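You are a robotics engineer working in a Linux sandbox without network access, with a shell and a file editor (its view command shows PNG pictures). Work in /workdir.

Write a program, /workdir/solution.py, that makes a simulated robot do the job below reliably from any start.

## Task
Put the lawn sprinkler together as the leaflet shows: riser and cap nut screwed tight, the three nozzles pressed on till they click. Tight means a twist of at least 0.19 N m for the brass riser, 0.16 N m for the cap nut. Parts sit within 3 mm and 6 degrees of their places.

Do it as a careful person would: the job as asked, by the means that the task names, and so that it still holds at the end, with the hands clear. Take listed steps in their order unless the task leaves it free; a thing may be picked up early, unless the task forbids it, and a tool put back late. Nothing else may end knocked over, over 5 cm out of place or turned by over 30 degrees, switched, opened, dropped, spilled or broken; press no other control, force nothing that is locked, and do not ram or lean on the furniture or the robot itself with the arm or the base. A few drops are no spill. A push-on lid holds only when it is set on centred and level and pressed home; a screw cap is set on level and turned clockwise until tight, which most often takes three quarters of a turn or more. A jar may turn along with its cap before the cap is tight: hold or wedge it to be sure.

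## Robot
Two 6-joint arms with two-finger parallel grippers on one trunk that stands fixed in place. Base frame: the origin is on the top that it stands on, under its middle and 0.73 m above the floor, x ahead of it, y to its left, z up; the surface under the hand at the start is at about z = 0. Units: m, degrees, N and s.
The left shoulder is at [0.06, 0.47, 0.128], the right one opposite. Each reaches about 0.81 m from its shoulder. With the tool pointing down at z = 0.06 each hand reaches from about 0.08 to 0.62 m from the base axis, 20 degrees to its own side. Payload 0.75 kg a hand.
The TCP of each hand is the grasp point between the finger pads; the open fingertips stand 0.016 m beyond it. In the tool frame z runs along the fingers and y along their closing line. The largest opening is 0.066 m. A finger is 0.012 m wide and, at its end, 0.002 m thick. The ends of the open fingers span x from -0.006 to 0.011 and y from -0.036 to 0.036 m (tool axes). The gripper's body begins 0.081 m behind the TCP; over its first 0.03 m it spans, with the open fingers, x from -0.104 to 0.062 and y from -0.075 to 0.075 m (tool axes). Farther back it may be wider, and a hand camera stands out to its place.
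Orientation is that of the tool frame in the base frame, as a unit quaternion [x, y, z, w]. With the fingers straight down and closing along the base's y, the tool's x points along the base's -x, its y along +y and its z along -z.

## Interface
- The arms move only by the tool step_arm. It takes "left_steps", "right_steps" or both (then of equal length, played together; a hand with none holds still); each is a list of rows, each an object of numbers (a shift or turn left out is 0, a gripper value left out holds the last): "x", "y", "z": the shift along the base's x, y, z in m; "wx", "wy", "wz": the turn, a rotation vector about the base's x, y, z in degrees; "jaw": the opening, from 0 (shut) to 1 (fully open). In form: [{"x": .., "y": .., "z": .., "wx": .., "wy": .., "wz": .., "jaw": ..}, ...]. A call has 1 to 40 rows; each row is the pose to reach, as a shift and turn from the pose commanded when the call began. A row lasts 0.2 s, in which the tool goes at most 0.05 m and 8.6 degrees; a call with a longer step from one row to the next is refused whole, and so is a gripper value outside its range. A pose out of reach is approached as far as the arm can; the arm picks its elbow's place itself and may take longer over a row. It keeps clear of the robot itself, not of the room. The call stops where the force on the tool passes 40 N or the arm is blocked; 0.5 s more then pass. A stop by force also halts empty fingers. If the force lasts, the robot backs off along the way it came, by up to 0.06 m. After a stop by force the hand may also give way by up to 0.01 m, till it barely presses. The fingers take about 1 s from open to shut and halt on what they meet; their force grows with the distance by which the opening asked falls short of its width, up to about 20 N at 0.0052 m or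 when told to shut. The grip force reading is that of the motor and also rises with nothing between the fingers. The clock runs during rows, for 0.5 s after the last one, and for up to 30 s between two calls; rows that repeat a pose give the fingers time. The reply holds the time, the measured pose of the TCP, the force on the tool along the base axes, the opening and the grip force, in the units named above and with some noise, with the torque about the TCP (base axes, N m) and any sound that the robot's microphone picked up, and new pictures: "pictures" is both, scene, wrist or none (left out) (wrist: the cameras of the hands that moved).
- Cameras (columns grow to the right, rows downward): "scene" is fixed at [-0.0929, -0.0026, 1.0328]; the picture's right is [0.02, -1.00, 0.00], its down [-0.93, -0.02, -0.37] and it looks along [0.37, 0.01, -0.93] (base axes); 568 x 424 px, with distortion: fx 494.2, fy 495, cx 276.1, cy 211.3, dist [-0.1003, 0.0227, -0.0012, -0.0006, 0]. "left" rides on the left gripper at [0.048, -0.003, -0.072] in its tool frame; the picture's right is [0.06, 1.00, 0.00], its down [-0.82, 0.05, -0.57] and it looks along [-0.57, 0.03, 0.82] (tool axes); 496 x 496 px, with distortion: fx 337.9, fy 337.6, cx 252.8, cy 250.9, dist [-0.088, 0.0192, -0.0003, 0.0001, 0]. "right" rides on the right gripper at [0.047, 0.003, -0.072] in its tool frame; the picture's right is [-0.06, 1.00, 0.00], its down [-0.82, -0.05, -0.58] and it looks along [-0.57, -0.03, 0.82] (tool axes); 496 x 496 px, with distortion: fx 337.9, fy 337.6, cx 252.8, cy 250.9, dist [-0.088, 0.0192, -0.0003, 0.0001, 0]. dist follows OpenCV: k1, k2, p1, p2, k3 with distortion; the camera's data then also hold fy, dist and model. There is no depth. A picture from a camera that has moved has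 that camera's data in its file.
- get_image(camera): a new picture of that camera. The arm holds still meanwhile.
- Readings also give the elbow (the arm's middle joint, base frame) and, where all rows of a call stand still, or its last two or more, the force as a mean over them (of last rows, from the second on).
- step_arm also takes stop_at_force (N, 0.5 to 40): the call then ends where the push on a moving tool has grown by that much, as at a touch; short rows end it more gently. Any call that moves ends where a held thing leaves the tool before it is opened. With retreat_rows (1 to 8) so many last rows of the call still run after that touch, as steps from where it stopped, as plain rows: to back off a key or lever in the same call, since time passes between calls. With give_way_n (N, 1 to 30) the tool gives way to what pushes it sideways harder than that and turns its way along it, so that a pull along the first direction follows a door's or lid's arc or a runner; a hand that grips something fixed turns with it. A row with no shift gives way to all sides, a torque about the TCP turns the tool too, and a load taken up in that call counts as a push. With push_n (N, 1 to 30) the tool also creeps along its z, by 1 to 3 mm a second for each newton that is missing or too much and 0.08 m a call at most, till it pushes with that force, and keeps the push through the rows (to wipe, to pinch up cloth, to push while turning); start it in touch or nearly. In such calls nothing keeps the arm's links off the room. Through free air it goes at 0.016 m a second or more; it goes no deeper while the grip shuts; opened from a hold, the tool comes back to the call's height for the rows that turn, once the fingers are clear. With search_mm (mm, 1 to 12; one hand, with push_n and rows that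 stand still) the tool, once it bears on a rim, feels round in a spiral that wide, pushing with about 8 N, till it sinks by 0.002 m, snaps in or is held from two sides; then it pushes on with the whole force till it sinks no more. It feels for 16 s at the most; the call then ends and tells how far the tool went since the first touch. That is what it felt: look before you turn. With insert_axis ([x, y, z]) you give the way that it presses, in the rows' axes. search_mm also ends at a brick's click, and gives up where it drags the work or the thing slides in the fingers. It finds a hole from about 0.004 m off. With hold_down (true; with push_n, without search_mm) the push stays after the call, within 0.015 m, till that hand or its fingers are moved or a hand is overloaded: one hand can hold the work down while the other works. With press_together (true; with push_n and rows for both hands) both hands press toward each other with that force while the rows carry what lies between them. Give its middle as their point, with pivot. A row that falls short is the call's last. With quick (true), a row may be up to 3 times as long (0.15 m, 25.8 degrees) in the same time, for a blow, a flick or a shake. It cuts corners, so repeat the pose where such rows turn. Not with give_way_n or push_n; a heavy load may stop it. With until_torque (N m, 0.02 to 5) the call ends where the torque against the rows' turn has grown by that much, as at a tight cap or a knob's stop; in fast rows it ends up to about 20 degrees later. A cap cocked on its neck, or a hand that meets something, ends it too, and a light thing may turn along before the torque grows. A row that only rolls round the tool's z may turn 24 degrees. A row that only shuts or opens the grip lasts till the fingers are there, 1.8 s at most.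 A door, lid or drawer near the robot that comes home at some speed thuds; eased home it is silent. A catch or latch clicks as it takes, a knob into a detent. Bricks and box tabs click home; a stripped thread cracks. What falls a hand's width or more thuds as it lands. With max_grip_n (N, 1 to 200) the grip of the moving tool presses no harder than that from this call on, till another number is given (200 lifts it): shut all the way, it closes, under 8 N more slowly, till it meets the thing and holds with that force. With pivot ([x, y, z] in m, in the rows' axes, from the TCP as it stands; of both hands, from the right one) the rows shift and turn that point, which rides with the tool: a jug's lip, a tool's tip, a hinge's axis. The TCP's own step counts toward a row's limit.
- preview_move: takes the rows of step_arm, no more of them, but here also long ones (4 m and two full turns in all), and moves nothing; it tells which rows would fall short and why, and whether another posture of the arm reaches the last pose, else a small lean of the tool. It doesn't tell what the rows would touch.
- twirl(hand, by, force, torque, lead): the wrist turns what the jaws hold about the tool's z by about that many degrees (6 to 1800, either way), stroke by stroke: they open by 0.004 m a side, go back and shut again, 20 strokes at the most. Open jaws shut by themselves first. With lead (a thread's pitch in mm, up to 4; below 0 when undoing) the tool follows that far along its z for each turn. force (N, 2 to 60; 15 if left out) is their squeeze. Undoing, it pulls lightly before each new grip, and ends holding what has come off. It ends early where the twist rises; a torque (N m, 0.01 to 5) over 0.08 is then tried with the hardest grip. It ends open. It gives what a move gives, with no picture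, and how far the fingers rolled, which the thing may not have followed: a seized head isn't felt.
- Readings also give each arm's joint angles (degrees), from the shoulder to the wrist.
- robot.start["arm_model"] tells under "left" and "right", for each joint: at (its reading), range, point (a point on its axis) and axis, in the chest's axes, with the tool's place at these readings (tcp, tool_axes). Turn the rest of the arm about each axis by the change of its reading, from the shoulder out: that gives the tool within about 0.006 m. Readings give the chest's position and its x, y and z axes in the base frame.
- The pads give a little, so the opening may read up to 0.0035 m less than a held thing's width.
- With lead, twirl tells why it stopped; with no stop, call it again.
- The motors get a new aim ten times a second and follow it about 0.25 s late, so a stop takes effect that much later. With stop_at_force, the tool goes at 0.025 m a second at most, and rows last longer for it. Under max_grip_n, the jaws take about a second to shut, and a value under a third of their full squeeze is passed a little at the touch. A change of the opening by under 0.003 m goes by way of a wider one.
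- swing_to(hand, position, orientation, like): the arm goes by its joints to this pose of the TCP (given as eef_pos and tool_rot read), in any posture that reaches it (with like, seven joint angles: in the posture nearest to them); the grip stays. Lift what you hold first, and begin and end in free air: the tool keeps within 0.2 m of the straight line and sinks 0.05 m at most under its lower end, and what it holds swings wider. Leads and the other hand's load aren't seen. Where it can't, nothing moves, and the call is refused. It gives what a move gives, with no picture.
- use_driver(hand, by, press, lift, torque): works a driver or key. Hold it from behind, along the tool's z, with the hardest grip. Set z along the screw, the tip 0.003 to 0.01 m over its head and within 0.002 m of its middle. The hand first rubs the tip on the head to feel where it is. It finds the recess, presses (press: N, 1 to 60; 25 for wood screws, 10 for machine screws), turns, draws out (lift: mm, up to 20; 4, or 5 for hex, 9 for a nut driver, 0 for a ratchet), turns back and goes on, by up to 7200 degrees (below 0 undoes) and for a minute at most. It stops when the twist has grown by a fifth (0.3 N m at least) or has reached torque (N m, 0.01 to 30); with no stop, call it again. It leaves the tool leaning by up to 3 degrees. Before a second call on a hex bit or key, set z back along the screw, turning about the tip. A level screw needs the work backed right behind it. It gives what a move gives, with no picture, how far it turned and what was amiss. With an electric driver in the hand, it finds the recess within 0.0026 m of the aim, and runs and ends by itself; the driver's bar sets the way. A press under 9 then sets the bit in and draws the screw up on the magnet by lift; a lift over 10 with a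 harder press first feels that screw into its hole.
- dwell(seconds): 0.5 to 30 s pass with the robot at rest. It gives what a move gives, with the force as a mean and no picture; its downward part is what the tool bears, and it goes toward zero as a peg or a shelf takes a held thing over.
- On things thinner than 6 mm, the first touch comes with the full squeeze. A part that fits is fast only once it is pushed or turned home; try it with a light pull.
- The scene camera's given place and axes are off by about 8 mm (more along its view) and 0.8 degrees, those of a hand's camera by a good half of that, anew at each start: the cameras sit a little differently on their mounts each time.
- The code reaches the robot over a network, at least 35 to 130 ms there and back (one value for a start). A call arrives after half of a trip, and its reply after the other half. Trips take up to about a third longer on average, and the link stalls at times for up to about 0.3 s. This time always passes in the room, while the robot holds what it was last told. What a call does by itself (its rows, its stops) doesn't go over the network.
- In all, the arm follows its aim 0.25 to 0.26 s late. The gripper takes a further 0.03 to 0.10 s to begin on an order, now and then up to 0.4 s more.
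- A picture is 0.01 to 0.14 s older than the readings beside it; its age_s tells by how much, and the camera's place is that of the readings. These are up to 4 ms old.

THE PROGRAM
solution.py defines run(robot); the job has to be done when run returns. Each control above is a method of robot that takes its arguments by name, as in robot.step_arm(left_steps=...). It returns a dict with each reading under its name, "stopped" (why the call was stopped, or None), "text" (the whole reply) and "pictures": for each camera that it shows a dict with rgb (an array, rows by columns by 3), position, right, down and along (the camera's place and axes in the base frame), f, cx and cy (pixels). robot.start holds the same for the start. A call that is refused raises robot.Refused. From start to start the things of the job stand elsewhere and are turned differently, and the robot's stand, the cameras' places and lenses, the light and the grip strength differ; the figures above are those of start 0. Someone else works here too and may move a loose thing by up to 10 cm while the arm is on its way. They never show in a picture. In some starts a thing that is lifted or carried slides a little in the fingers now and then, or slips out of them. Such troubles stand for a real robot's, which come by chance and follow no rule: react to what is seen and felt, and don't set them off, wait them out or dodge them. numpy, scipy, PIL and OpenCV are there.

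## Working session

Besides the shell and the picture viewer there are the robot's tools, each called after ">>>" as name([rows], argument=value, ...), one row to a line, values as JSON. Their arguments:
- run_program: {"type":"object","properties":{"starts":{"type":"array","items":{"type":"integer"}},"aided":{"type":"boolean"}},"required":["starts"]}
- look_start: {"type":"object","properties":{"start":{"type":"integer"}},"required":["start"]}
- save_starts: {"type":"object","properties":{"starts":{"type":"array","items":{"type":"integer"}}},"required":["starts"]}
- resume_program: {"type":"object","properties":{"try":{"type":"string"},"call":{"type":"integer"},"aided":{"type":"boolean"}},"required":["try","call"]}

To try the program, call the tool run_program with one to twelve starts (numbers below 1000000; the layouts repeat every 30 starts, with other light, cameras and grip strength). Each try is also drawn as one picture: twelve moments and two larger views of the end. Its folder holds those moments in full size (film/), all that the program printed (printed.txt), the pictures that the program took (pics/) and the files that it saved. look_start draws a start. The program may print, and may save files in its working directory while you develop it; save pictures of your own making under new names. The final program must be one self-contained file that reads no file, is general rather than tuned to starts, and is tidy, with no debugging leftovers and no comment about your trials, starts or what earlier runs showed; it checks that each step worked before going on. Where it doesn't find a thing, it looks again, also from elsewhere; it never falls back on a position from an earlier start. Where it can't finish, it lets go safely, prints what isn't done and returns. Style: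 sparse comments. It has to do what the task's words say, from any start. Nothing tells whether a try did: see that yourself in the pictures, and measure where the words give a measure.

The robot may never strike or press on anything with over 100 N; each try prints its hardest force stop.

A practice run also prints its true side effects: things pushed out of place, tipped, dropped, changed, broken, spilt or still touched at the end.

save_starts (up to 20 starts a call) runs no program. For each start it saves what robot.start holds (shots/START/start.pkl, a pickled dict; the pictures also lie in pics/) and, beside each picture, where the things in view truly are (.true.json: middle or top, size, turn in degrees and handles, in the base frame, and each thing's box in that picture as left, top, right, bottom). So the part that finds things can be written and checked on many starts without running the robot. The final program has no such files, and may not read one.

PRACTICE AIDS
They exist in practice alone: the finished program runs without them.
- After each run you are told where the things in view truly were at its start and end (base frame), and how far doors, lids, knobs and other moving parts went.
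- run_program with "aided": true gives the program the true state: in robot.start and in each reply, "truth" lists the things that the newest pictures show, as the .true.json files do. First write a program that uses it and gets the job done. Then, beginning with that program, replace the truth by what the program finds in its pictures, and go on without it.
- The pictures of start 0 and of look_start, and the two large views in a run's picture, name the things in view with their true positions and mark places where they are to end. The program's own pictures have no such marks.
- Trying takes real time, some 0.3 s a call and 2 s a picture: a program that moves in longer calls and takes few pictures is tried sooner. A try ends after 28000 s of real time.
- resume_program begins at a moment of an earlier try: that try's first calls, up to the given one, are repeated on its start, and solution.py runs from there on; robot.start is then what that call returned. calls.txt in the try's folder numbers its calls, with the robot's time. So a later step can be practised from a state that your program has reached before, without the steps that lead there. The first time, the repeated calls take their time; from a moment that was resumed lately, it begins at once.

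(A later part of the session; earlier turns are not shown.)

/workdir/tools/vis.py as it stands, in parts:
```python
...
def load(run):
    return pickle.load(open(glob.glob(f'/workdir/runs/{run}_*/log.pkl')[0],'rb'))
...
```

```bash
cd /workdir; ls; ls tools runs; cat tools/base.py; cat tools/dog.py; cat tools/mock.py
```

```text
exp1.py
exp2.py
exp3.py
exp4.py
pics
runs
shots
solution.py
start0
tools
view
runs:
002_start1
004_start0
005_start0
006_start0
007_start0
007_start7
007_start9
008_start0
008_start2
008_start7
008_start9

tools:
base.py
dog.py
kin.py
kin0.py
mock.py
mont.py
sheet.py
vis.py
import numpy as np, cv2, pickle, time, os, sys
from scipy.spatial.transform import Rotation as Rot
np.set_printoptions(precision=4, suppress=True, linewidth=160)
def rz(a):
    c,s=np.cos(np.radians(a)),np.sin(np.radians(a)); return np.array([[c,-s,0],[s,c,0],[0,0,1.]])
def ry(a):
    c,s=np.cos(np.radians(a)),np.sin(np.radians(a)); return np.array([[c,0,s],[0,1.,0],[-s,0,c]])
def rx(a):
    c,s=np.cos(np.radians(a)),np.sin(np.radians(a)); return np.array([[1.,0,0],[0,c,-s],[0,s,c]])
DOWN=np.diag([-1.,1,-1])
SH={'left':np.array([0.06,0.47,0.128]),'right':np.array([0.06,-0.47,0.128])}
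LINK=np.array([[0,0,0],[0.05955,0,0.3],[0,0,0.2],[0,0,0.1],[0,0,0.1047],[0,0,0.095]])
def chain(h,q):
    R=np.eye(3); p=SH[h]; P=[];A=[]
    for i in range(6):
        z=i in(0,3,5); P.append(p); A.append(R[:,2 if z else 1]); R=R@(rz if z else ry)(q[i]); p=p+R@LINK[i]
    return p,R,np.array(P),np.array(A)
def fk(h,q): return chain(h,q)[:2]
def jac(h,q):
    p,R,P,A=chain(h,q); return np.vstack([np.cross(A,p-P).T,A.T])
def readq(h,r):
    q=np.delete(r[h+'_joint angles'],2).astype(float)
    if h=='left': q[[0,3,5]]*=-1
    return q
def ik(h,p,R,q):
    q=np.array(q,float)
    for _ in range(30):
        p0,R0=fk(h,q); e=np.r_[p-p0,Rot.from_matrix(R@R0.T).as_rotvec()]
        J=jac(h,q); d=np.degrees(np.linalg.solve(J.T@J+1e-8*np.eye(6),J.T@e)); q+=d/max(1,abs(d).max()/15)
        if abs(d).max()<1e-5: break
    return q
def fineq(h,r):
    q=readq(h,r); p,R=fk(h,q); J=jac(h,q)
    e=np.r_[r[h+'_eef_pos']-p,Rot.from_matrix(Rot.from_quat(r[h+'_tool_rot']).as_matrix()@R.T).as_rotvec()]
    W=np.r_[[1/1e-4]*3,[1/8e-4]*3]; J=J*W[:,None]
    return q+np.degrees(np.linalg.solve(J.T@J+np.eye(6)/np.radians(0.04)**2,J.T@(e*W)))
LO=np.array([-172,-100,20,-170,-100,-170.]); HI=np.array([172,68,174,170,122,170.])
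BAND=np.array([0.2,1.05,0.65,0.28,0.42,0.33])
def ika(h,p,R):
    w=p-0.1997*R[:,2]-SH[h]; q1=np.degrees(np.arctan2(w[1],w[0])); r=np.hypot(w[0],w[1]); d=np.hypot(r,w[2])
    L=np.hypot(.05955,.3); b=np.arctan2(.05955,.3); c=(d*d-L*L-.09)/(.6*L)
    if abs(c)>1: return None
    e=np.arccos(c); q2=np.degrees(np.arctan2(r,w[2])-np.arctan2(.3*np.sin(e),L+.3*np.cos(e))-b); q3=np.degrees(e+b)
    M=(rz(q1)@ry(q2+q3)).T@R
    q=np.r_[q1,q2,q3,np.degrees([np.arctan2(M[1,2],M[0,2]),np.arccos(M[2,2]),np.arctan2(M[2,1],-M[2,0])])]
    return q
def feasible(q): return q is not None and (q>LO).all() and (q<HI).all() and q[4]>15
class Bot:
    def __init__(s, robot):
        s.r = robot; s.last = robot.start; s.log = [('start', None, robot.start)]
        s.lag={h:np.zeros(6) for h in SH}; s.q={h:fineq(h,s.last) for h in SH}
    def call(s, name, **kw):
        rep = getattr(s.r, name)(**kw)
        s.log.append((name, kw, rep))
        if 'left_eef_pos' in rep:
            s.last = rep
            for h in SH:
                q=fineq(h,rep); s.lag[h]=np.clip(s.lag[h]-(q-s.q[h]),-1.3*BAND,1.3*BAND); s.q[h]=q
        return rep
    def pose(s, h): return fk(h,s.q[h])
    def path(s,h,Q,jaw=None,**kw):
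        q=s.q[h]; lag=s.lag[h].copy(); C=[q+lag]
        for qn in Q:
            d=qn-q; lag=np.where(abs(d)>0.04,np.sign(d)*BAND,lag); q=qn; C.append(q+lag)
        p0,R0=fk(h,C[0]); rows=[]
        for a,b in zip(C,C[1:]):
            pa,Ra=fk(h,a); pb,Rb=fk(h,b)
            n=int(max(np.linalg.norm(pb-pa)/0.047,np.degrees(Rot.from_matrix(Rb@Ra.T).magnitude())/8.2))+1
            for i in range(1,n+1):
                p,R=fk(h,a+(b-a)*i/n)
                r=dict(zip(('x','y','z','wx','wy','wz'),map(float,np.r_[p-p0,Rot.from_matrix(R@R0.T).as_rotvec(degrees=True)])))
                if jaw is not None: r['jaw']=jaw
                rows.append(r)
        s.lag[h]=C[-1]-s.q[h]
        return s.call('step_arm',**{h+'_steps':rows},**kw)
    def goq(s,h,q,jaw=None,**kw):
        p0,R0=s.pose(h); p,R=fk(h,q); d=q-s.q[h]
        n=int(max(np.linalg.norm(p-p0)/0.04,abs(d).max()/7.5))+1
        if n>30:
            s.goq(h,s.q[h]+d/2,jaw); return s.goq(h,q,jaw,**kw)
        return s.path(h,[s.q[h]+d*i/n for i in range(1,n+1)],jaw,**kw)
    def pic(s, c):
        return s.call('get_image', camera=c)
    def save(s):
        pickle.dump(s.log, open('log.pkl','wb'))
def truth(rep, name):
    return [x for x in rep['truth'] if x['name']==name]


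def _watchdog(limit):
    import threading, signal, os, time, sys
    def late(*a): raise TimeoutError('watchdog')
    try:
        signal.signal(signal.SIGALRM, late); signal.alarm(int(limit))
    except Exception as e:
        print('no alarm', e)
    def kill():
        threading.Event().wait(limit + 45); sys.stdout.flush(); os._exit(3)
    threading.Thread(target=kill, daemon=True).start()


_plain_run = run


def run(robot):
    _watchdog(LIMIT)
    _plain_run(robot)
import sys, pickle, json, numpy as np, os
sys.path.insert(0,'/workdir/tools')
import kin
from scipy.spatial.transform import Rotation as Rot
class Mock:
    class Refused(Exception): pass
    def __init__(s,n):
        s.start=pickle.load(open(f'/workdir/shots/{n}/start.pkl','rb')); s.start['truth']=json.load(open(f'/workdir/shots/{n}/pics/000_scene.true.json'))['things']
        s.cur=dict(s.start); s.n=0; s.pics=0; s.t=0
    def step_arm(s,**kw):
        s.n+=1; s.cur=dict(s.cur)
        for h in('left','right'):
            rows=kw.get(h+'_steps')
            if not rows: continue
            assert len(rows)<=40; s.t+=.5+.2*len(rows)
            q=kin.fineq(h,s.cur); p0,R0=kin.fk(h,q)
            for r in rows:
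                p=p0+[r.get(k,0) for k in 'xyz']; R=Rot.from_rotvec([r.get(k,0) for k in('wx','wy','wz')],degrees=True).as_matrix()@R0; q=kin.ik(h,p,R,q)
            p,R=kin.fk(h,q); s.cur[h+'_eef_pos']=list(p); s.cur[h+'_tool_rot']=list(Rot.from_matrix(R).as_quat())
            if h=='left': q[[0,3,5]]*=-1
            s.cur[h+'_joint angles']=list(np.insert(q,2,0))
        return s.cur
    def get_image(s,camera): s.pics+=1; return dict(pictures={camera:s.start['pictures'][camera]},truth=s.start['truth'])
    def __getattr__(s,k): return lambda **kw: s.cur
if __name__=='__main__':
    os.makedirs('/tmp/mock',exist_ok=True); os.chdir('/tmp/mock')
    g={}; exec(open('/workdir/solution.py').read(),g)
    for n in sys.argv[1:]:
        m=Mock(int(n)); g['run'](m); print('MOCK',n,m.n,'calls',m.pics,'pics',m.t,'s')
```

```bash
cd /workdir; cat tools/vis.py; cat tools/sheet.py; cat /tmp/cal2.py
```

```text
import numpy as np, cv2, pickle, glob
from scipy.spatial.transform import Rotation as Rot
np.set_printoptions(precision=4, suppress=True, linewidth=170)
def load(run):
    return pickle.load(open(glob.glob(f'/workdir/runs/{run}_*/log.pkl')[0],'rb'))
def shots(L):
    out=[]; last=L[0][2]
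    for n,kw,r in L[1:]:
        if 'left_eef_pos' in r: last=r
        for c,p in (r.get('pictures') or {}).items():
            out.append((c,p,last))
    return out
def camR(p):
    R=np.array([p['right'],p['down'],p['along']]).T
    u,_,v=np.linalg.svd(R); return u@v
def proj(p,X):
    x=X[...,0]/X[...,2]; y=X[...,1]/X[...,2]; k1,k2,p1,p2,k3=p['dist']; r=x*x+y*y
    g=1+r*(k1+r*(k2+r*k3))
    return np.stack([p['f']*(x*g+2*p1*x*y+p2*(r+2*x*x))+p['cx'], p['fy']*(y*g+p1*(r+2*y*y)+2*p2*x*y)+p['cy']],-1)
def rays(p,uv):
    K=np.array([[p['f'],0,p['cx']],[0,p['fy'],p['cy']],[0,0,1]])
    n=cv2.undistortPointsIter(np.asarray(uv,float).reshape(-1,1,2),K,np.array(p['dist']),None,None,(3,20,1e-9)).reshape(-1,2)
    return np.c_[n,np.ones(len(n))]

def unit(v): return v/np.linalg.norm(v,axis=-1,keepdims=True)
class Shape:
    """Body of revolution: profile (r, z) in mm, counter-clockwise; creases: indices of sharp corners."""
    def __init__(s, prof, creases=(), skip=()):
        s.p=np.array(prof,float)/1000; s.creases=set(creases); s.skip=set(skip)
        e=np.roll(s.p,-1,0)-s.p; s.len=np.linalg.norm(e,axis=1); s.n=np.c_[e[:,1],-e[:,0]]/s.len[:,None]
        s.z0=s.p[:,1].min(); s.size=np.hypot(2*s.p[:,0].max(),np.ptp(s.p[:,1])); s.k=1e4
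        q=np.round((s.p-[0,s.z0])*s.k).astype(np.int32)+[0,4]
        q[:,0][s.p[:,0]==0]=-10
        m=np.zeros((q[:,1].max()+5,q[:,0].max()+5),np.uint8); cv2.fillPoly(m,[q.astype(np.int32)],1)
        s.mask=cv2.erode(m,np.ones((5,5),np.uint8))>0
    def hits(s,X,D,reach):
        t=np.linspace(0,1,48)[1:]**1.5*reach
        Y=X[:,None]+D[:,None]*t[:,None]
        i=np.clip((Y[...,2]-s.z0)*s.k+4.5,0,s.mask.shape[0]-1).astype(int)
        j=np.minimum(np.hypot(Y[...,0],Y[...,1])*s.k+.5,s.mask.shape[1]-1).astype(int)
        return s.mask[i,j].any(1)
    def contour(s,c,a,step):
        h=-c@a; v=-c-h*a; d=np.linalg.norm(v); e1=v/d; B=np.array([e1,np.cross(a,e1),a])
        X=[];T=[];K=[];I=[]
        for i,(r,z) in enumerate(s.p):
            if r>0 and i not in s.skip:
                m=max(12,int(2*np.pi*r/step)); f=(np.arange(m)+.5)*2*np.pi/m
                f0,f1=[s.n[j,0]*(d*np.cos(f)-r)+s.n[j,1]*(h-z)>0 for j in (i-1,i)]
                convex=s.n[i-1,0]*s.n[i,1]-s.n[i-1,1]*s.n[i,0]>0
                sil=(f0^f1)&convex; ok=sil|(f0&f1&(i in s.creases)); f=f[ok]
                X.append(np.c_[r*np.cos(f),r*np.sin(f),f*0+z]); T.append(np.c_[-np.sin(f),np.cos(f),f*0]); K.append(sil[ok]); I.append(f*0+i)
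            nr,nz=s.n[i]; r1,z1=s.p[(i+1)%len(s.p)]
            if nr>0.05 and i+100 not in s.skip:
                cf=(nr*r-nz*(h-z))/(nr*d)
                if abs(cf)<1:
                    m=max(1,int(s.len[i]*d/np.hypot(d,h)/step+.5)); t=(np.arange(m)+.5)/m
                    for sg in (1,-1):
                        sf=sg*np.sqrt(1-cf*cf); rr=r+(r1-r)*t
                        X.append(np.c_[rr*cf,rr*sf,z+(z1-z)*t]); T.append(np.tile([(r1-r)*cf,(r1-r)*sf,z1-z],(m,1))); K.append(t>-1); I.append(t*0+i+100)
        X=np.vstack(X);T=unit(np.vstack(T));K=np.concatenate(K);I=np.concatenate(I).astype(int)
        D=unit([d,0,h]-X); ok=~s.hits(X,D,s.size)
        X,T,K,D,I=X[ok],T[ok],K[ok],D[ok],I[ok]
        return X@B,T@B,K&~s.hits(X,-D,s.size),I
def normals(p,P,T):
    uv=proj(p,P); t=unit(proj(p,P+T*1e-4)-uv); return uv,np.c_[t[:,1],-t[:,0]]
def profile(img,uv,n,L):
    s=np.arange(-L-1,L+1.01,0.5)
    q=(uv[:,None]+n[:,None]*s[:,None]).astype(np.float32); t=np.c_[-n[:,1],n[:,0]][:,None].astype(np.float32)
    v=sum(cv2.remap(img,q+k*t,None,cv2.INTER_LINEAR,borderMode=cv2.BORDER_REPLICATE) for k in (-1.5,0,1.5))/3
    return s[2:-2],(v[:,4:]-v[:,:-4])
def peaks(s,g,sig):
    w=g*np.exp(-0.5*(s/sig)**2)
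    loc=np.zeros_like(g,bool); loc[:,1:-1]=(g[:,1:-1]>=g[:,:-2])&(g[:,1:-1]>g[:,2:])
    j=np.argmax(w*loc,1); ok=j>0; j=np.clip(j,1,len(s)-2); i=np.arange(len(g))
    a,b,c=g[i,j-1],g[i,j],g[i,j+1]
    return s[j]+0.5*np.clip(0.5*(a-c)/np.minimum(a-2*b+c,-1e-9),-.5,.5),b*ok
def prep(p):
    return cv2.GaussianBlur(np.log(p['rgb'].astype(np.float32)+12),(0,0),0.7)
def fingermask(p):
    g=cv2.GaussianBlur(p['rgb'].max(2),(0,0),1.5); s=cv2.GaussianBlur(p['rgb'].max(2)-p['rgb'].min(2),(0,0),1.5)
    m=((g<62)&(s<14)).astype(np.uint8); m=cv2.morphologyEx(m,cv2.MORPH_OPEN,np.ones((5,5),np.uint8))
    n,lab=cv2.connectedComponents(m); keep=set(lab[280:,2])|set(lab[280:,-3]); keep.discard(0)
    return cv2.dilate(np.isin(lab,list(keep)).astype(np.uint8),np.ones((11,11),np.uint8))>0
def fit(p,shape,c,a,Ls=(14,8,5,3,2,2),mask=None,prior=None,feat=None):
    img=prep(p); c0,a0=c.copy(),a.copy()
    for L in Ls:
        X,T,K,I=shape.contour(c,a,np.linalg.norm(c)/p['f']*4)
        uv,n=normals(p,X+c,T); ok=(uv>4).all(1)&(uv<491).all(1)
        if mask is not None: ok[ok]&=~mask[uv[ok,1].astype(int),uv[ok,0].astype(int)]
        X,uv,n,K,I=X[ok],uv[ok],n[ok],K[ok],I[ok]
        s,g=profile(img,uv,n,L); lum=g.mean(2); chrom=np.linalg.norm(g-lum[...,None],axis=2)
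        sc=np.where(K[:,None],np.hypot(0.15*lum,chrom),np.hypot(lum,2*chrom))
        off,st=peaks(s,sc,L*0.8)
        w0=np.clip((st-0.02)/0.06,0,1)
        u=unit(np.cross(a,[1,0,0.01])); v=np.cross(a,u); P=X+c
        J=np.stack([((proj(p,P+1e-5*d)-uv)*n).sum(1)/1e-5 for d in (*np.eye(3),np.cross(u,X),np.cross(v,X))],1)
        x=np.zeros(5); pr=np.array(prior or [0.02,0.02,0.02,0.1,0.1]); wv=np.cross(a,a0); x0=np.r_[c0-c,wv@u,wv@v]
        for k in range(6):
            r=off-J@x; w=w0/(1+(r/max(0.6,L*0.6**(k+1)))**2)**2
            H=J.T@(J*w[:,None])+np.diag(1/pr**2); x=np.linalg.solve(H,J.T@(w*off)+x0/pr**2)
        c=c+x[:3]; a=Rot.from_rotvec(x[3]*u+x[4]*v).apply(a)
    return c,a,dict(uv=uv,n=n,off=off,w=w,r=r,I=I,K=K,cov=np.linalg.inv(H),X=X,st=st)
def draw(p,info,sc=2,box=None):
    im=np.clip((p['rgb'][:,:,::-1]/255.)**0.7*255,0,255).astype(np.uint8); im=cv2.resize(im,None,fx=sc,fy=sc,interpolation=cv2.INTER_CUBIC)
    for i in (info if isinstance(info,list) else [info]):
        for q,w in zip(i['uv'],i['w']):
            cv2.circle(im,tuple(np.round(((q+.5)*sc-.5)*16).astype(int)),16,(0,255,0) if w>0.3 else (0,0,255),-1,cv2.LINE_AA,4)
    if box is not None: im=im[box[1]*sc:box[3]*sc,box[0]*sc:box[2]*sc]
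    return im
def grid(ims,cols,f='/workdir/view/a.png'):
    ims=list(ims)
    while len(ims)%cols: ims.append(ims[0]*0)
    cv2.imwrite(f,np.vstack([np.hstack(ims[i:i+cols]) for i in range(0,len(ims),cols)]))
def fit_dims(views,fn,par,sig,iters=5,Ls=(5,3,2)):
    """views: [p,c,a,mask,prior]; fn(**par)->Shape; sig: free dims with their prior sigma (mm)."""
    keys=list(sig); par=dict(par); p0=dict(par)
    for it in range(iters):
        sh=fn(**par); dP=[]
        for k in keys:
            q=dict(par); q[k]+=0.01; dP.append((fn(**q).p-sh.p)*100)
        H=np.diag([1/sig[k]**2 for k in keys]); b=np.array([(p0[k]-par[k])/sig[k]**2 for k in keys]); infos=[]
        for v in views:
            p,c,a,m,pr=v[:5]
            c,a,info=fit(p,sh,c,a,Ls,m,pr); v[1]=c; v[2]=a; infos.append(info)
            X,T,K,I=sh.contour(c,a,np.linalg.norm(c)/p['f']*3)
            uv,n=normals(p,X+c,T); ok=(uv>4).all(1)&(uv<491).all(1)
            if m is not None: ok[ok]&=~m[uv[ok,1].astype(int),uv[ok,0].astype(int)]
            X,uv,n,K,I=X[ok],uv[ok],n[ok],K[ok],I[ok]
            L=4 if it<iters-2 else 2.5
            s,g=profile(prep(p),uv,n,L); lum=g.mean(2); chrom=np.linalg.norm(g-lum[...,None],axis=2)
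            off,st=peaks(s,np.where(K[:,None],np.hypot(0.15*lum,chrom),np.hypot(lum,2*chrom)),L*.8)
            w=np.clip((st-0.02)/0.06,0,1)/(1+(off/(L*.5))**2)**2/0.25
            z=X@a; rad=X-z[:,None]*a; r=np.linalg.norm(rad,axis=1); rad/=r[:,None]
            i0=I%100; i1=(i0+1)%len(sh.p); t=np.where(I>=100,np.hypot(r-sh.p[i0,0],z-sh.p[i0,1])/sh.len[i0],0)[:,None]
            u=unit(np.cross(a,[1,0,0.01])); vv=np.cross(a,u); P=X+c
            ds=[*np.eye(3),np.cross(u,X),np.cross(vv,X)]
            for d in dP:
                e=d[i0]*(1-t)+d[i1]*t; ds.append(rad*e[:,:1]+a*e[:,1:])
            J=np.stack([((proj(p,P+1e-4*d)-uv)*n).sum(1)/1e-4 for d in ds],1)
            A=J.T@(J*w[:,None]); bb=J.T@(w*off); A[:5,:5]+=np.diag(1/np.array(pr or [1,1,1,1,1.])**2)/0.25
            G=A[5:,:5]@np.linalg.inv(A[:5,:5]); H=H+A[5:,5:]-G@A[:5,5:]; b=b+bb[5:]-G@bb[:5]
        x=np.linalg.solve(H,b)
        for k,d in zip(keys,x): par[k]+=d
    print({k:(round(float(par[k]),2),round(float(s),2)) for k,s in zip(keys,np.sqrt(np.diag(np.linalg.inv(H))))})
    return par,infos
def loadrun(run,start): return pickle.load(open(glob.glob(f'/workdir/runs/{run}_start{start}/log.pkl')[0],'rb'))
def coarse(p,shape,c,a,prob,mask,Ls,prior):
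    c0,a0=c.copy(),a.copy()
    for L in Ls:
        X,T,K,I=shape.contour(c,a,np.linalg.norm(c)/p['f']*6); X,T=X[K],T[K]
        uv,n=normals(p,X+c,T); ok=(uv>-L).all(1)&(uv<495+L).all(1); X,uv,n=X[ok],uv[ok],n[ok]
        n*=np.sign(((uv-proj(p,c+a*(X@a)[:,None]))*n).sum(1))[:,None]
        s=np.arange(-L-6,L+7.); q=(uv[:,None]+n[:,None]*s[:,None]).astype(np.float32)
        v=cv2.remap(np.where(mask,np.nan,prob).astype(np.float32),q,None,cv2.INTER_LINEAR,borderValue=np.nan)
        g=np.nan_to_num(sum(v[:,6-k:len(s)-6-k]-v[:,6+k:len(s)-6+k] for k in (1,2,4,6))/4); s=s[6:-6]
        j=np.argmax(g*np.exp(-.5*(s/L)**2),1); off=s[j]; w0=np.clip(g[np.arange(len(g)),j]*2-.5,0,1)
        u=unit(np.cross(a,[1,0,0.01])); v=np.cross(a,u); P=X+c
        J=np.stack([((proj(p,P+1e-5*d)-uv)*n).sum(1)/1e-5 for d in (*np.eye(3),np.cross(u,X),np.cross(v,X))],1)
        x=np.zeros(5); pr=np.array(prior); wv=np.cross(a,a0); x0=np.r_[c0-c,wv@u,wv@v]
        for k in range(6):
            r=off-J@x; w=w0/(1+(r/max(2,L*0.6**k))**2)**2/9
            x=np.linalg.solve(J.T@(J*w[:,None])+np.diag(1/pr**2),J.T@(w*off)+x0/pr**2)
        c=c+x[:3]; a=Rot.from_rotvec(x[3]*u+x[4]*v).apply(a)
    return c,a
T0={'left':np.array([47.4,-2.7,-71.6])/1e3,'right':np.array([47.4,2.9,-71.3])/1e3}
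R0={'left':Rot.from_rotvec([-28.06,-26.42,83.61],degrees=True).as_matrix(),'right':Rot.from_rotvec([-26.86,-28.50,90.19],degrees=True).as_matrix()}
import cv2,glob,numpy as np,sys,os
# usage: sheet.py run from to cols scale [crop]
run=glob.glob(f'/workdir/runs/{sys.argv[1]}_*')[0]
fs=sorted(glob.glob(run+'/pics/*.png'))
fs=[f for f in fs if not os.path.basename(f).startswith('000')]
a,b=int(sys.argv[2]),int(sys.argv[3]); cols=int(sys.argv[4]); sc=float(sys.argv[5])
print(len(fs),'pictures')
ims=[]
for i,f in list(enumerate(fs))[a:b]:
    im=cv2.imread(f)
    if im.shape[0]!=496: im=cv2.resize(im,(496,496))
    if len(sys.argv)>6:
        x0,y0,x1,y1=map(int,sys.argv[6].split(',')); im=im[y0:y1,x0:x1]
    im=cv2.resize(im,None,fx=sc,fy=sc,interpolation=cv2.INTER_CUBIC if sc>1 else cv2.INTER_AREA)
    cv2.putText(im,f'{i}:'+os.path.basename(f)[:-4],(3,14),0,0.45,(0,255,255),1)
    ims.append(im)
while len(ims)%cols: ims.append(ims[0]*0)
cv2.imwrite('/workdir/view/a.png',np.vstack([np.hstack(ims[i:i+cols]) for i in range(0,len(ims),cols)]))
import sys; sys.path.insert(0,'/workdir/tools')
from vis import *; from kin import *
from scipy.optimize import least_squares
T0={'left':np.array([47.4,-2.7,-71.6])/1e3,'right':np.array([47.4,2.9,-71.3])/1e3}
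R0={'left':Rot.from_rotvec([-28.06,-26.42,83.61],degrees=True).as_matrix(),'right':Rot.from_rotvec([-26.86,-28.50,90.19],degrees=True).as_matrix()}
D=pickle.load(open('/tmp/footobs.pkl','rb'))[:112]; F=pickle.load(open('/tmp/fing.pkl','rb')); del F[11]
for d in D:
    R=camR(d['p'])@R0[d['h']].T; q=ik(d['h'],d['p']['position']-R@T0[d['h']],R,d['q']); d['mv']=Rot.from_matrix(R.T@fk(d['h'],d['q'])[1]).magnitude()*57.3
D=[d for d in D if d['mv']<.2 and d['q'][2]>25]; print(len(D))
keys=[(st,h) for st in (0,7,9,2) for h in SH]
g0=np.array([[12,15,-10],[3.5,0,16],[-3.5,0,16],[-7,0,-10.]])
sig=np.r_[[3]*6,[6]*3,[.3]*3,[1.]*3]
def res(x,split=False):
    G=g0+x[:12].reshape(4,3); a=[];b=[]
    for k,(st,h) in enumerate(keys):
        y=x[12+15*k:27+15*k]*sig; t=T0[h]+y[6:9]/1e3; Rm=R0[h]@Rot.from_rotvec(y[9:12],degrees=True).as_matrix()
        for d in D:
            if (d['st'],d['h'])==(st,h):
                p,R=fk(h,d['q']+y[:6]); a.append(np.r_[(p+R@(t+Rm@(d['c']+d['a']*.02))-[0.365,d['fy'],0.032])*1e3+y[12:15],np.degrees((R@Rm@d['a'])[:2])])
        for s2,h2,w,E,p in F:
            if (s2,h2)==(st,h):
                for s,e in zip((-1,1),E):
                    uv=proj(p,(((G/1e3+[0,w/2,0])*[1,s,1])-t)@Rm)
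                    n0=unit(uv[0]-uv[1]); n3=unit(uv[3]-uv[2]); cr=lambda u,v:u[0]*v[1]-u[1]*v[0]
                    b.append(np.r_[(uv[1:3]-e[1:3]).ravel(),cr(n0,e[0]-uv[1]),cr(n3,e[3]-uv[2])])
    if split: return np.array(a),np.array(b)
    return np.r_[(np.array(a)/[.6,.6,.6,.2,.2]).ravel(),np.ravel(b)/.5,x[12:],x[:12]/[20,20,.01,20,20,20,20,20,20,20,20,.01]]
r=least_squares(res,np.zeros(12+15*8),loss='soft_l1',f_scale=2,max_nfev=25); x=r.x; a,b=res(x,True)
print(g0+x[:12].reshape(4,3)); print(a.std(0),b.std(0)); print((x[12:].reshape(8,15)*sig).round(2))
pickle.dump({k:y for k,y in zip(keys,x[12:].reshape(8,15)*sig)},open('/tmp/calib.pkl','wb'))
```

View /workdir/start0/pics/000_scene.png

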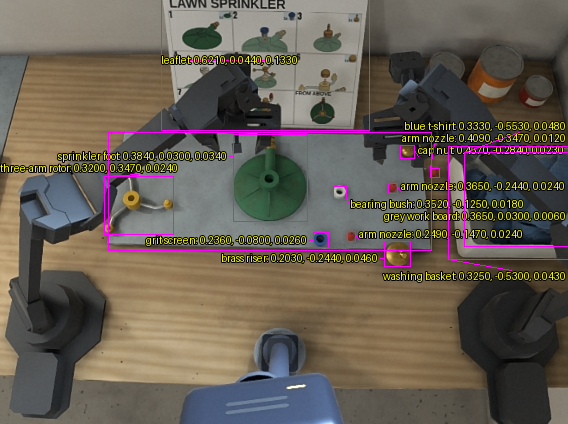

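```bash
cd /workdir; cat exp4.py; cat shots/0/pics/000_scene.true.json | python3 -c "
import json,sys
d=json.load(sys.stdin)
for k,v in d.items():
    if k!='things': print(k,v)
for t in d['things']: print(t)
"; ls view; ls runs/005_start0/pics | head -80; cat /tmp/dims.py; cat /tmp/fing.py
```

```text
def run(robot):
    b = Bot(robot); rng=np.random.default_rng(1)
    f=np.array(truth(robot.start,'sprinkler foot')[0]['centre'])-[0.019,0,0]
    park={'left':ika('left',np.array([0.25,0.42,0.22]),DOWN),'right':ika('right',np.array([0.2,-0.35,0.26]),DOWN)}
    try:
        b.goq('right',park['right'])
        for h in SH:
            Q=[]
            for _ in range(5000):
                if len(Q)>=14: break
                az=np.degrees(np.arctan2(*(f-SH[h])[1::-1]))
                R=rz(az+rng.uniform(-120,120))@ry(rng.uniform(-30,15))@rx(rng.uniform(-15,15))@DOWN
                if len(Q)<5: R=rz(az+rng.uniform(-15,15))@ry(rng.uniform(-25,0))@DOWN
                v=np.array([-0.4,0,0.9])+rng.uniform(-.25,.25,3)*[1,.5,0] if len(Q)>=5 else np.array([-0.7,0,0.7])
                p=f-R@v*(rng.uniform(.17,.3) if len(Q)>=5 else 0.25+0.03*len(Q))-R@[0.048,0,-0.072]
                q=ika(h,p,R)
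                if feasible(q) and 0.135<p[2]<0.3 and 0.14<p[0]<0.41 and abs(q[3])<70: Q.append(q)
            Q=Q[:5][::-1]+sorted(Q[5:],key=lambda q:q[5])
            for q in Q:
                r=b.goq(h,q); e=b.q[h]-q
                print(h,r['stopped'],q.round(1),e.round(2)); b.pic(h)
            s=1 if h=='left' else -1
            q=ika(h,np.array([0.33,f[1]+s*0.17,0.125]),rz(-s*40)@DOWN); b.goq(h,q); b.pic(h)
            for j in (0.5,0.0):
                b.call('step_arm',**{h+'_steps':[{'jaw':j}]}); print(b.last[h+'_grip_width']); b.pic(h)
            b.goq(h,park[h],1)
    finally:
        b.save()

LIMIT=600
time_s 0.0
{'name': 'grit screen', 'centre': [0.236, -0.08, 0.026], 'size': [0.029, 0.028, 0.027], 'yaw': 121.0, 'tilt': 0, 'foot_top_z': [0.012, 0.039], 'box': [313, 232, 328, 247]}
{'name': 'bearing bush', 'centre': [0.352, -0.125, 0.018], 'size': [0.028, 0.027, 0.012], 'yaw': 152.0, 'tilt': 0, 'foot_top_z': [0.012, 0.024], 'box': [333, 186, 346, 199]}
{'name': 'three-arm rotor', 'centre': [0.32, 0.347, 0.024], 'size': [0.154, 0.151, 0.025], 'yaw': 44.0, 'tilt': 0, 'foot_top_z': [0.012, 0.037], 'box': [104, 176, 173, 234]}
{'name': 'brass riser', 'centre': [0.203, -0.244, 0.046], 'size': [0.051, 0.051, 0.079], 'yaw': -98.0, 'tilt': 20, 'foot_top_z': [-0.001, 0.093], 'box': [384, 241, 410, 266]}
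{'name': 'cap nut', 'centre': [0.457, -0.284, 0.023], 'size': [0.03, 0.03, 0.022], 'yaw': 177.0, 'tilt': 0, 'foot_top_z': [0.012, 0.035], 'box': [400, 145, 414, 158]}
{'name': 'arm nozzle', 'centre': [0.365, -0.244, 0.024], 'size': [0.018, 0.018, 0.024], 'yaw': 70.0, 'tilt': 0, 'foot_top_z': [0.012, 0.036], 'box': [388, 183, 397, 193]}
{'name': 'arm nozzle', 'centre': [0.409, -0.347, 0.012], 'size': [0.018, 0.018, 0.024], 'yaw': -146.0, 'tilt': 0, 'foot_top_z': [0.0, 0.024], 'box': [430, 168, 439, 177]}
{'name': 'arm nozzle', 'centre': [0.249, -0.147, 0.024], 'size': [0.018, 0.018, 0.024], 'yaw': -169.0, 'tilt': 0, 'foot_top_z': [0.012, 0.036], 'box': [347, 231, 355, 241]}
{'name': 'sprinkler foot', 'centre': [0.384, 0.03, 0.034], 'size': [0.164, 0.202, 0.044], 'yaw': -90.0, 'tilt': 0, 'foot_top_z': [0.012, 0.056], 'box': [233, 134, 307, 221]}
{'name': 'grey work board', 'centre': [0.365, 0.03, 0.006], 'size': [0.7, 0.28, 0.012], 'yaw': -90.0, 'tilt': 0, 'foot_top_z': [0.0, 0.012], 'box': [108, 132, 431, 250]}
{'name': 'leaflet', 'centre': [0.621, 0.044, 0.133], 'size': [0.42, 0.193, 0.265], 'yaw': -91.0, 'tilt': 0, 'foot_top_z': [0.0, 0.265], 'box': [161, -6, 369, 130]}
{'name': 'washing basket', 'centre': [0.325, -0.53, 0.043], 'size': [0.3, 0.23, 0.085], 'yaw': -90.0, 'tilt': 0, 'foot_top_z': [0.0, 0.085], 'box': [448, 146, 575, 259]}
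{'name': 'blue t-shirt', 'centre': [0.333, -0.553, 0.048], 'corners': [[0.249, -0.452, 0.006], [0.27, -0.628, 0.065], [0.424, -0.624, 0.007], [0.398, -0.405, 0.011]], 'top_z': 0.148, 'own_corners': [[0.427, -0.544, 0.008], [0.323, -0.572, 0.006], [0.414, -0.424, 0.016], [0.402, -0.612, 0.005]], 'lies_open': 0.12, 'neck': [0.223, -0.52, 0.009], 'box': [464, 152, 575, 246]}
a.png
m0.png
m1.png
m2.png
m3.png
m4.png
000_left.json
000_left.png
000_right.json
000_right.png
000_scene.json
000_scene.png
006_right.json
006_right.png
009_right.json
009_right.png
015_right.json
015_right.png
021_right.json
021_right.png
024_right.json
024_right.png
030_right.json
030_right.png
036_right.json
036_right.png
039_right.json
039_right.png
046_right.json
046_right.png
049_right.json
049_right.png
055_right.json
055_right.png
061_right.json
061_right.png
067_right.json
067_right.png
070_right.json
070_right.png
074_right.json
074_right.png
077_right.json
077_right.png
081_right.json
081_right.png
086_left.json
086_left.png
089_left.json
089_left.png
093_left.json
093_left.png
096_left.json
096_left.png
100_left.json
100_left.png
105_left.json
105_left.png
108_left.json
108_left.png
111_left.json
111_left.png
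115_left.json
115_left.png
118_left.json
118_left.png
122_left.json
122_left.png
126_left.json
126_left.png
129_left.json
129_left.png
import sys,json; sys.path.insert(0,'/workdir/tools')
from vis import *; from kin import *
CAL=pickle.load(open('/tmp/calib.pkl','rb'))
def views(name,dz,maxd):
    out=[]
    for run,st in (('005',0),('008',0),('008',7),('008',9),('008',2)):
        L=loadrun(run,st); T=[t for t in L[0][2]['truth'] if t['name']==name and t['tilt']==0]
        for h,p,l in shots(L):
            y=CAL[st,h]; t,R=fk(h,fineq(h,l)+y[:6]); pc=t+R@(T0[h]+y[6:9]/1e3)+y[12:15]/1e3; Rc=R@R0[h]@Rot.from_rotvec(y[9:12],degrees=True).as_matrix()
            for x in T:
                c=Rc.T@(np.r_[x['centre'][:2],x['foot_top_z'][0]]-pc); a=Rc[2]
                if c[2]<.03 or np.linalg.norm(c)>maxd: continue
                uv=proj(p,np.array([c,c+a*dz])); m=fingermask(p)
                if (uv>35).all() and (uv<460).all() and not m[uv[:,1].astype(int),uv[:,0].astype(int)].any(): out.append([p,c,a.copy(),m,[.003,.003,.0008,.003,.003]])
    return out
def screen(rc=9.5,zf=19,rf=14.3,H=27,ri=8): return Shape([(0,0),(rc,0),(rc,zf),(rf,zf),(rf,H),(ri,H),(ri,3),(0,3)],creases=(4,5),skip=(6,))
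def bush(r=14,H=12,ri=7): return Shape([(ri,0),(r,0),(r,H),(ri,H)],creases=(2,3))
def nut(r=14.7,z1=14,r2=12,z2=18.5,r3=7,z3=21.3,H=22): return Shape([(0,0),(r,0),(r,z1),(r2,z2),(r3,z3),(0,H)])
def nozzle(r=8.7,z1=13,rt=4.5,H=24,rh=1.5): return Shape([(0,0),(r,0),(r,z1),(rt,H),(rh,H),(rh,20),(0,20)],creases=(3,4),skip=(5,))
def riser(r=25.2,z1=22,z2=24,rs=6.5,z3=66,rt=5.5,z4=77.5,r5=4.3,H=79): return Shape([(0,0),(r,0),(r,z1),(rs,z2),(rs,z3),(rt,z3),(rt,z4),(r5,H),(0,H)],creases=(2,3,4,7))
def hub(r=16,H=25,ri=7): return Shape([(ri,0),(r,0),(r,H),(ri,H)],creases=(2,3))
import inspect
ims=[]
for name,fn,dz,maxd,sig in (('grit screen',screen,.027,.16,dict(rc=1,zf=2,rf=1,ri=1,H=.3)),('bearing bush',bush,.012,.16,dict(r=1,ri=1,H=.3)),('cap nut',nut,.022,.16,dict(r=1,z1=2,z2=2,z3=1,H=.3)),('arm nozzle',nozzle,.024,.16,dict(r=1,z1=2,rt=1,rh=1,H=.3)),('brass riser',riser,.079,.26,dict(r=1,z1=3,z2=3,rs=1,z3=3,rt=1,r5=1,H=.3)),('three-arm rotor',hub,.025,.2,dict(r=2,ri=1,H=.3))):
    V=views(name,dz,maxd); print(name,len(V)); par={k:v.default for k,v in inspect.signature(fn).parameters.items()}
    for v in V:
        c0=v[1]; v[1],v[2],_=fit(v[0],fn(**par),v[1],v[2],(16,12,8,5),v[3],[.003,.003,.001,.003,.003]); v[4]=[.003,.003,.001,.003,.003]
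    par,infos=fit_dims(V,fn,par,sig,5)
    o=np.argsort([np.linalg.norm(v[1]) for v in V])
    for i in list(o[:6])+[o[0]]*(6-len(o[:6])):
        uv=infos[i]['uv']; c=(uv.min(0)+uv.max(0))/2; r=np.ptp(uv,axis=0).max()/2+12; im=draw(V[i][0],infos[i],4)
        ims.append(cv2.resize(cv2.getRectSubPix(im,(int(r*8),int(r*8)),tuple(c*4)),(280,280),interpolation=cv2.INTER_AREA))
grid(ims,6)
import sys; sys.path.insert(0,'/workdir/tools')
from vis import *; from kin import *
from scipy.optimize import least_squares
T0={'left':np.array([47.4,-2.7,-71.6])/1e3,'right':np.array([47.4,2.9,-71.3])/1e3}
R0={'left':Rot.from_rotvec([-28.06,-26.42,83.61],degrees=True).as_matrix(),'right':Rot.from_rotvec([-26.86,-28.50,90.19],degrees=True).as_matrix()}
def tips(g):
    m=(cv2.GaussianBlur(g,(0,0),1.5)<0.5*np.median(g[50:150,150:350])).astype(np.uint8); m=cv2.morphologyEx(m,cv2.MORPH_OPEN,np.ones((3,3),np.uint8))
    n,lab=cv2.connectedComponents(m); out=[]
    for s,col in((1,3),(-1,-4)):
        k=np.bincount(lab[230:330,col])[1:].argmax()+1; y,x=np.nonzero(lab==k); ok=(y<260)&(y>140)&((x-250)*s<0); i=np.argmax((s*x-y)[ok]); out.append(np.array([x[ok][i],y[ok][i]],float))
    return out
def edge(g,a,b,s,L=5):
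    for it in range(3):
        t=unit(b-a); n=np.array([t[1],-t[0]])*s; uv=a+(b-a)*np.linspace(0,1,20)[:,None]
        ss,gr=profile(g[...,None].repeat(3,2),uv,np.tile(n,(20,1)),L); off,st=peaks(ss,np.maximum(gr[...,0],0),L)
        k=np.polyfit(np.linspace(0,1,20),off,1,w=st); a,b=a+n*k[1],b+n*(k[0]+k[1]); L=3
    return a,b
def cross(l,m):
    x=np.linalg.solve(np.c_[l[1]-l[0],m[0]-m[1]],m[0]-l[0]); return l[0]+(l[1]-l[0])*x[0]
D=[]; ims=[]
for st in (0,7,9,2):
    S=shots(loadrun('008',st))
    for h in SH:
        for w in (0.066,0.033):
            P=[p for c,p,l in S if c==h and abs(l[h+'_grip_width']-w)<.002]
            g=np.median([p['rgb'].astype(np.float32).mean(2) for p in P],0).astype(np.float32); E=[]
            im=cv2.resize(np.clip(g*1.5,0,255).astype(np.uint8),None,fx=3,fy=3,interpolation=cv2.INTER_CUBIC)[...,None].repeat(3,2)
            gs=cv2.GaussianBlur(g,(0,0),.7); roll=0.06*(1 if h=='right' else -1); Q=np.array([[np.cos(roll),np.sin(roll)],[-np.sin(roll),np.cos(roll)]])
            for s,c in zip((1,-1),tips(g)):
                f=lambda v:c+Q@(np.array(v,float)*[s,1]); k=1 if w>.05 else .5
                A=edge(gs,f((-55,19 if w>.05 else 21)),f((-6,1)),s,8); B=edge(gs,f((1+1*k,5)),f((1+4*k,20)),s); C=edge(gs,f((2*k,38)),f((-17*k,100)),s,8)
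                E.append(np.array([A[0],cross(A,B),cross(B,C),C[1]]))
                cv2.polylines(im,[np.round((E[-1]+.5)*3-.5).astype(np.int32)],False,(0,0,255),1)
            D.append((st,h,w,E,P[0])); ims.append(cv2.resize(im[400:930,200:1300],None,fx=.4,fy=.4,interpolation=cv2.INTER_AREA))
grid(ims,4); pickle.dump(D,open('/tmp/fing.pkl','wb'))
```

```bash
cd /workdir; python3 tools/sheet.py 005 0 30 6 0.55
```

```text
30 pictures
```

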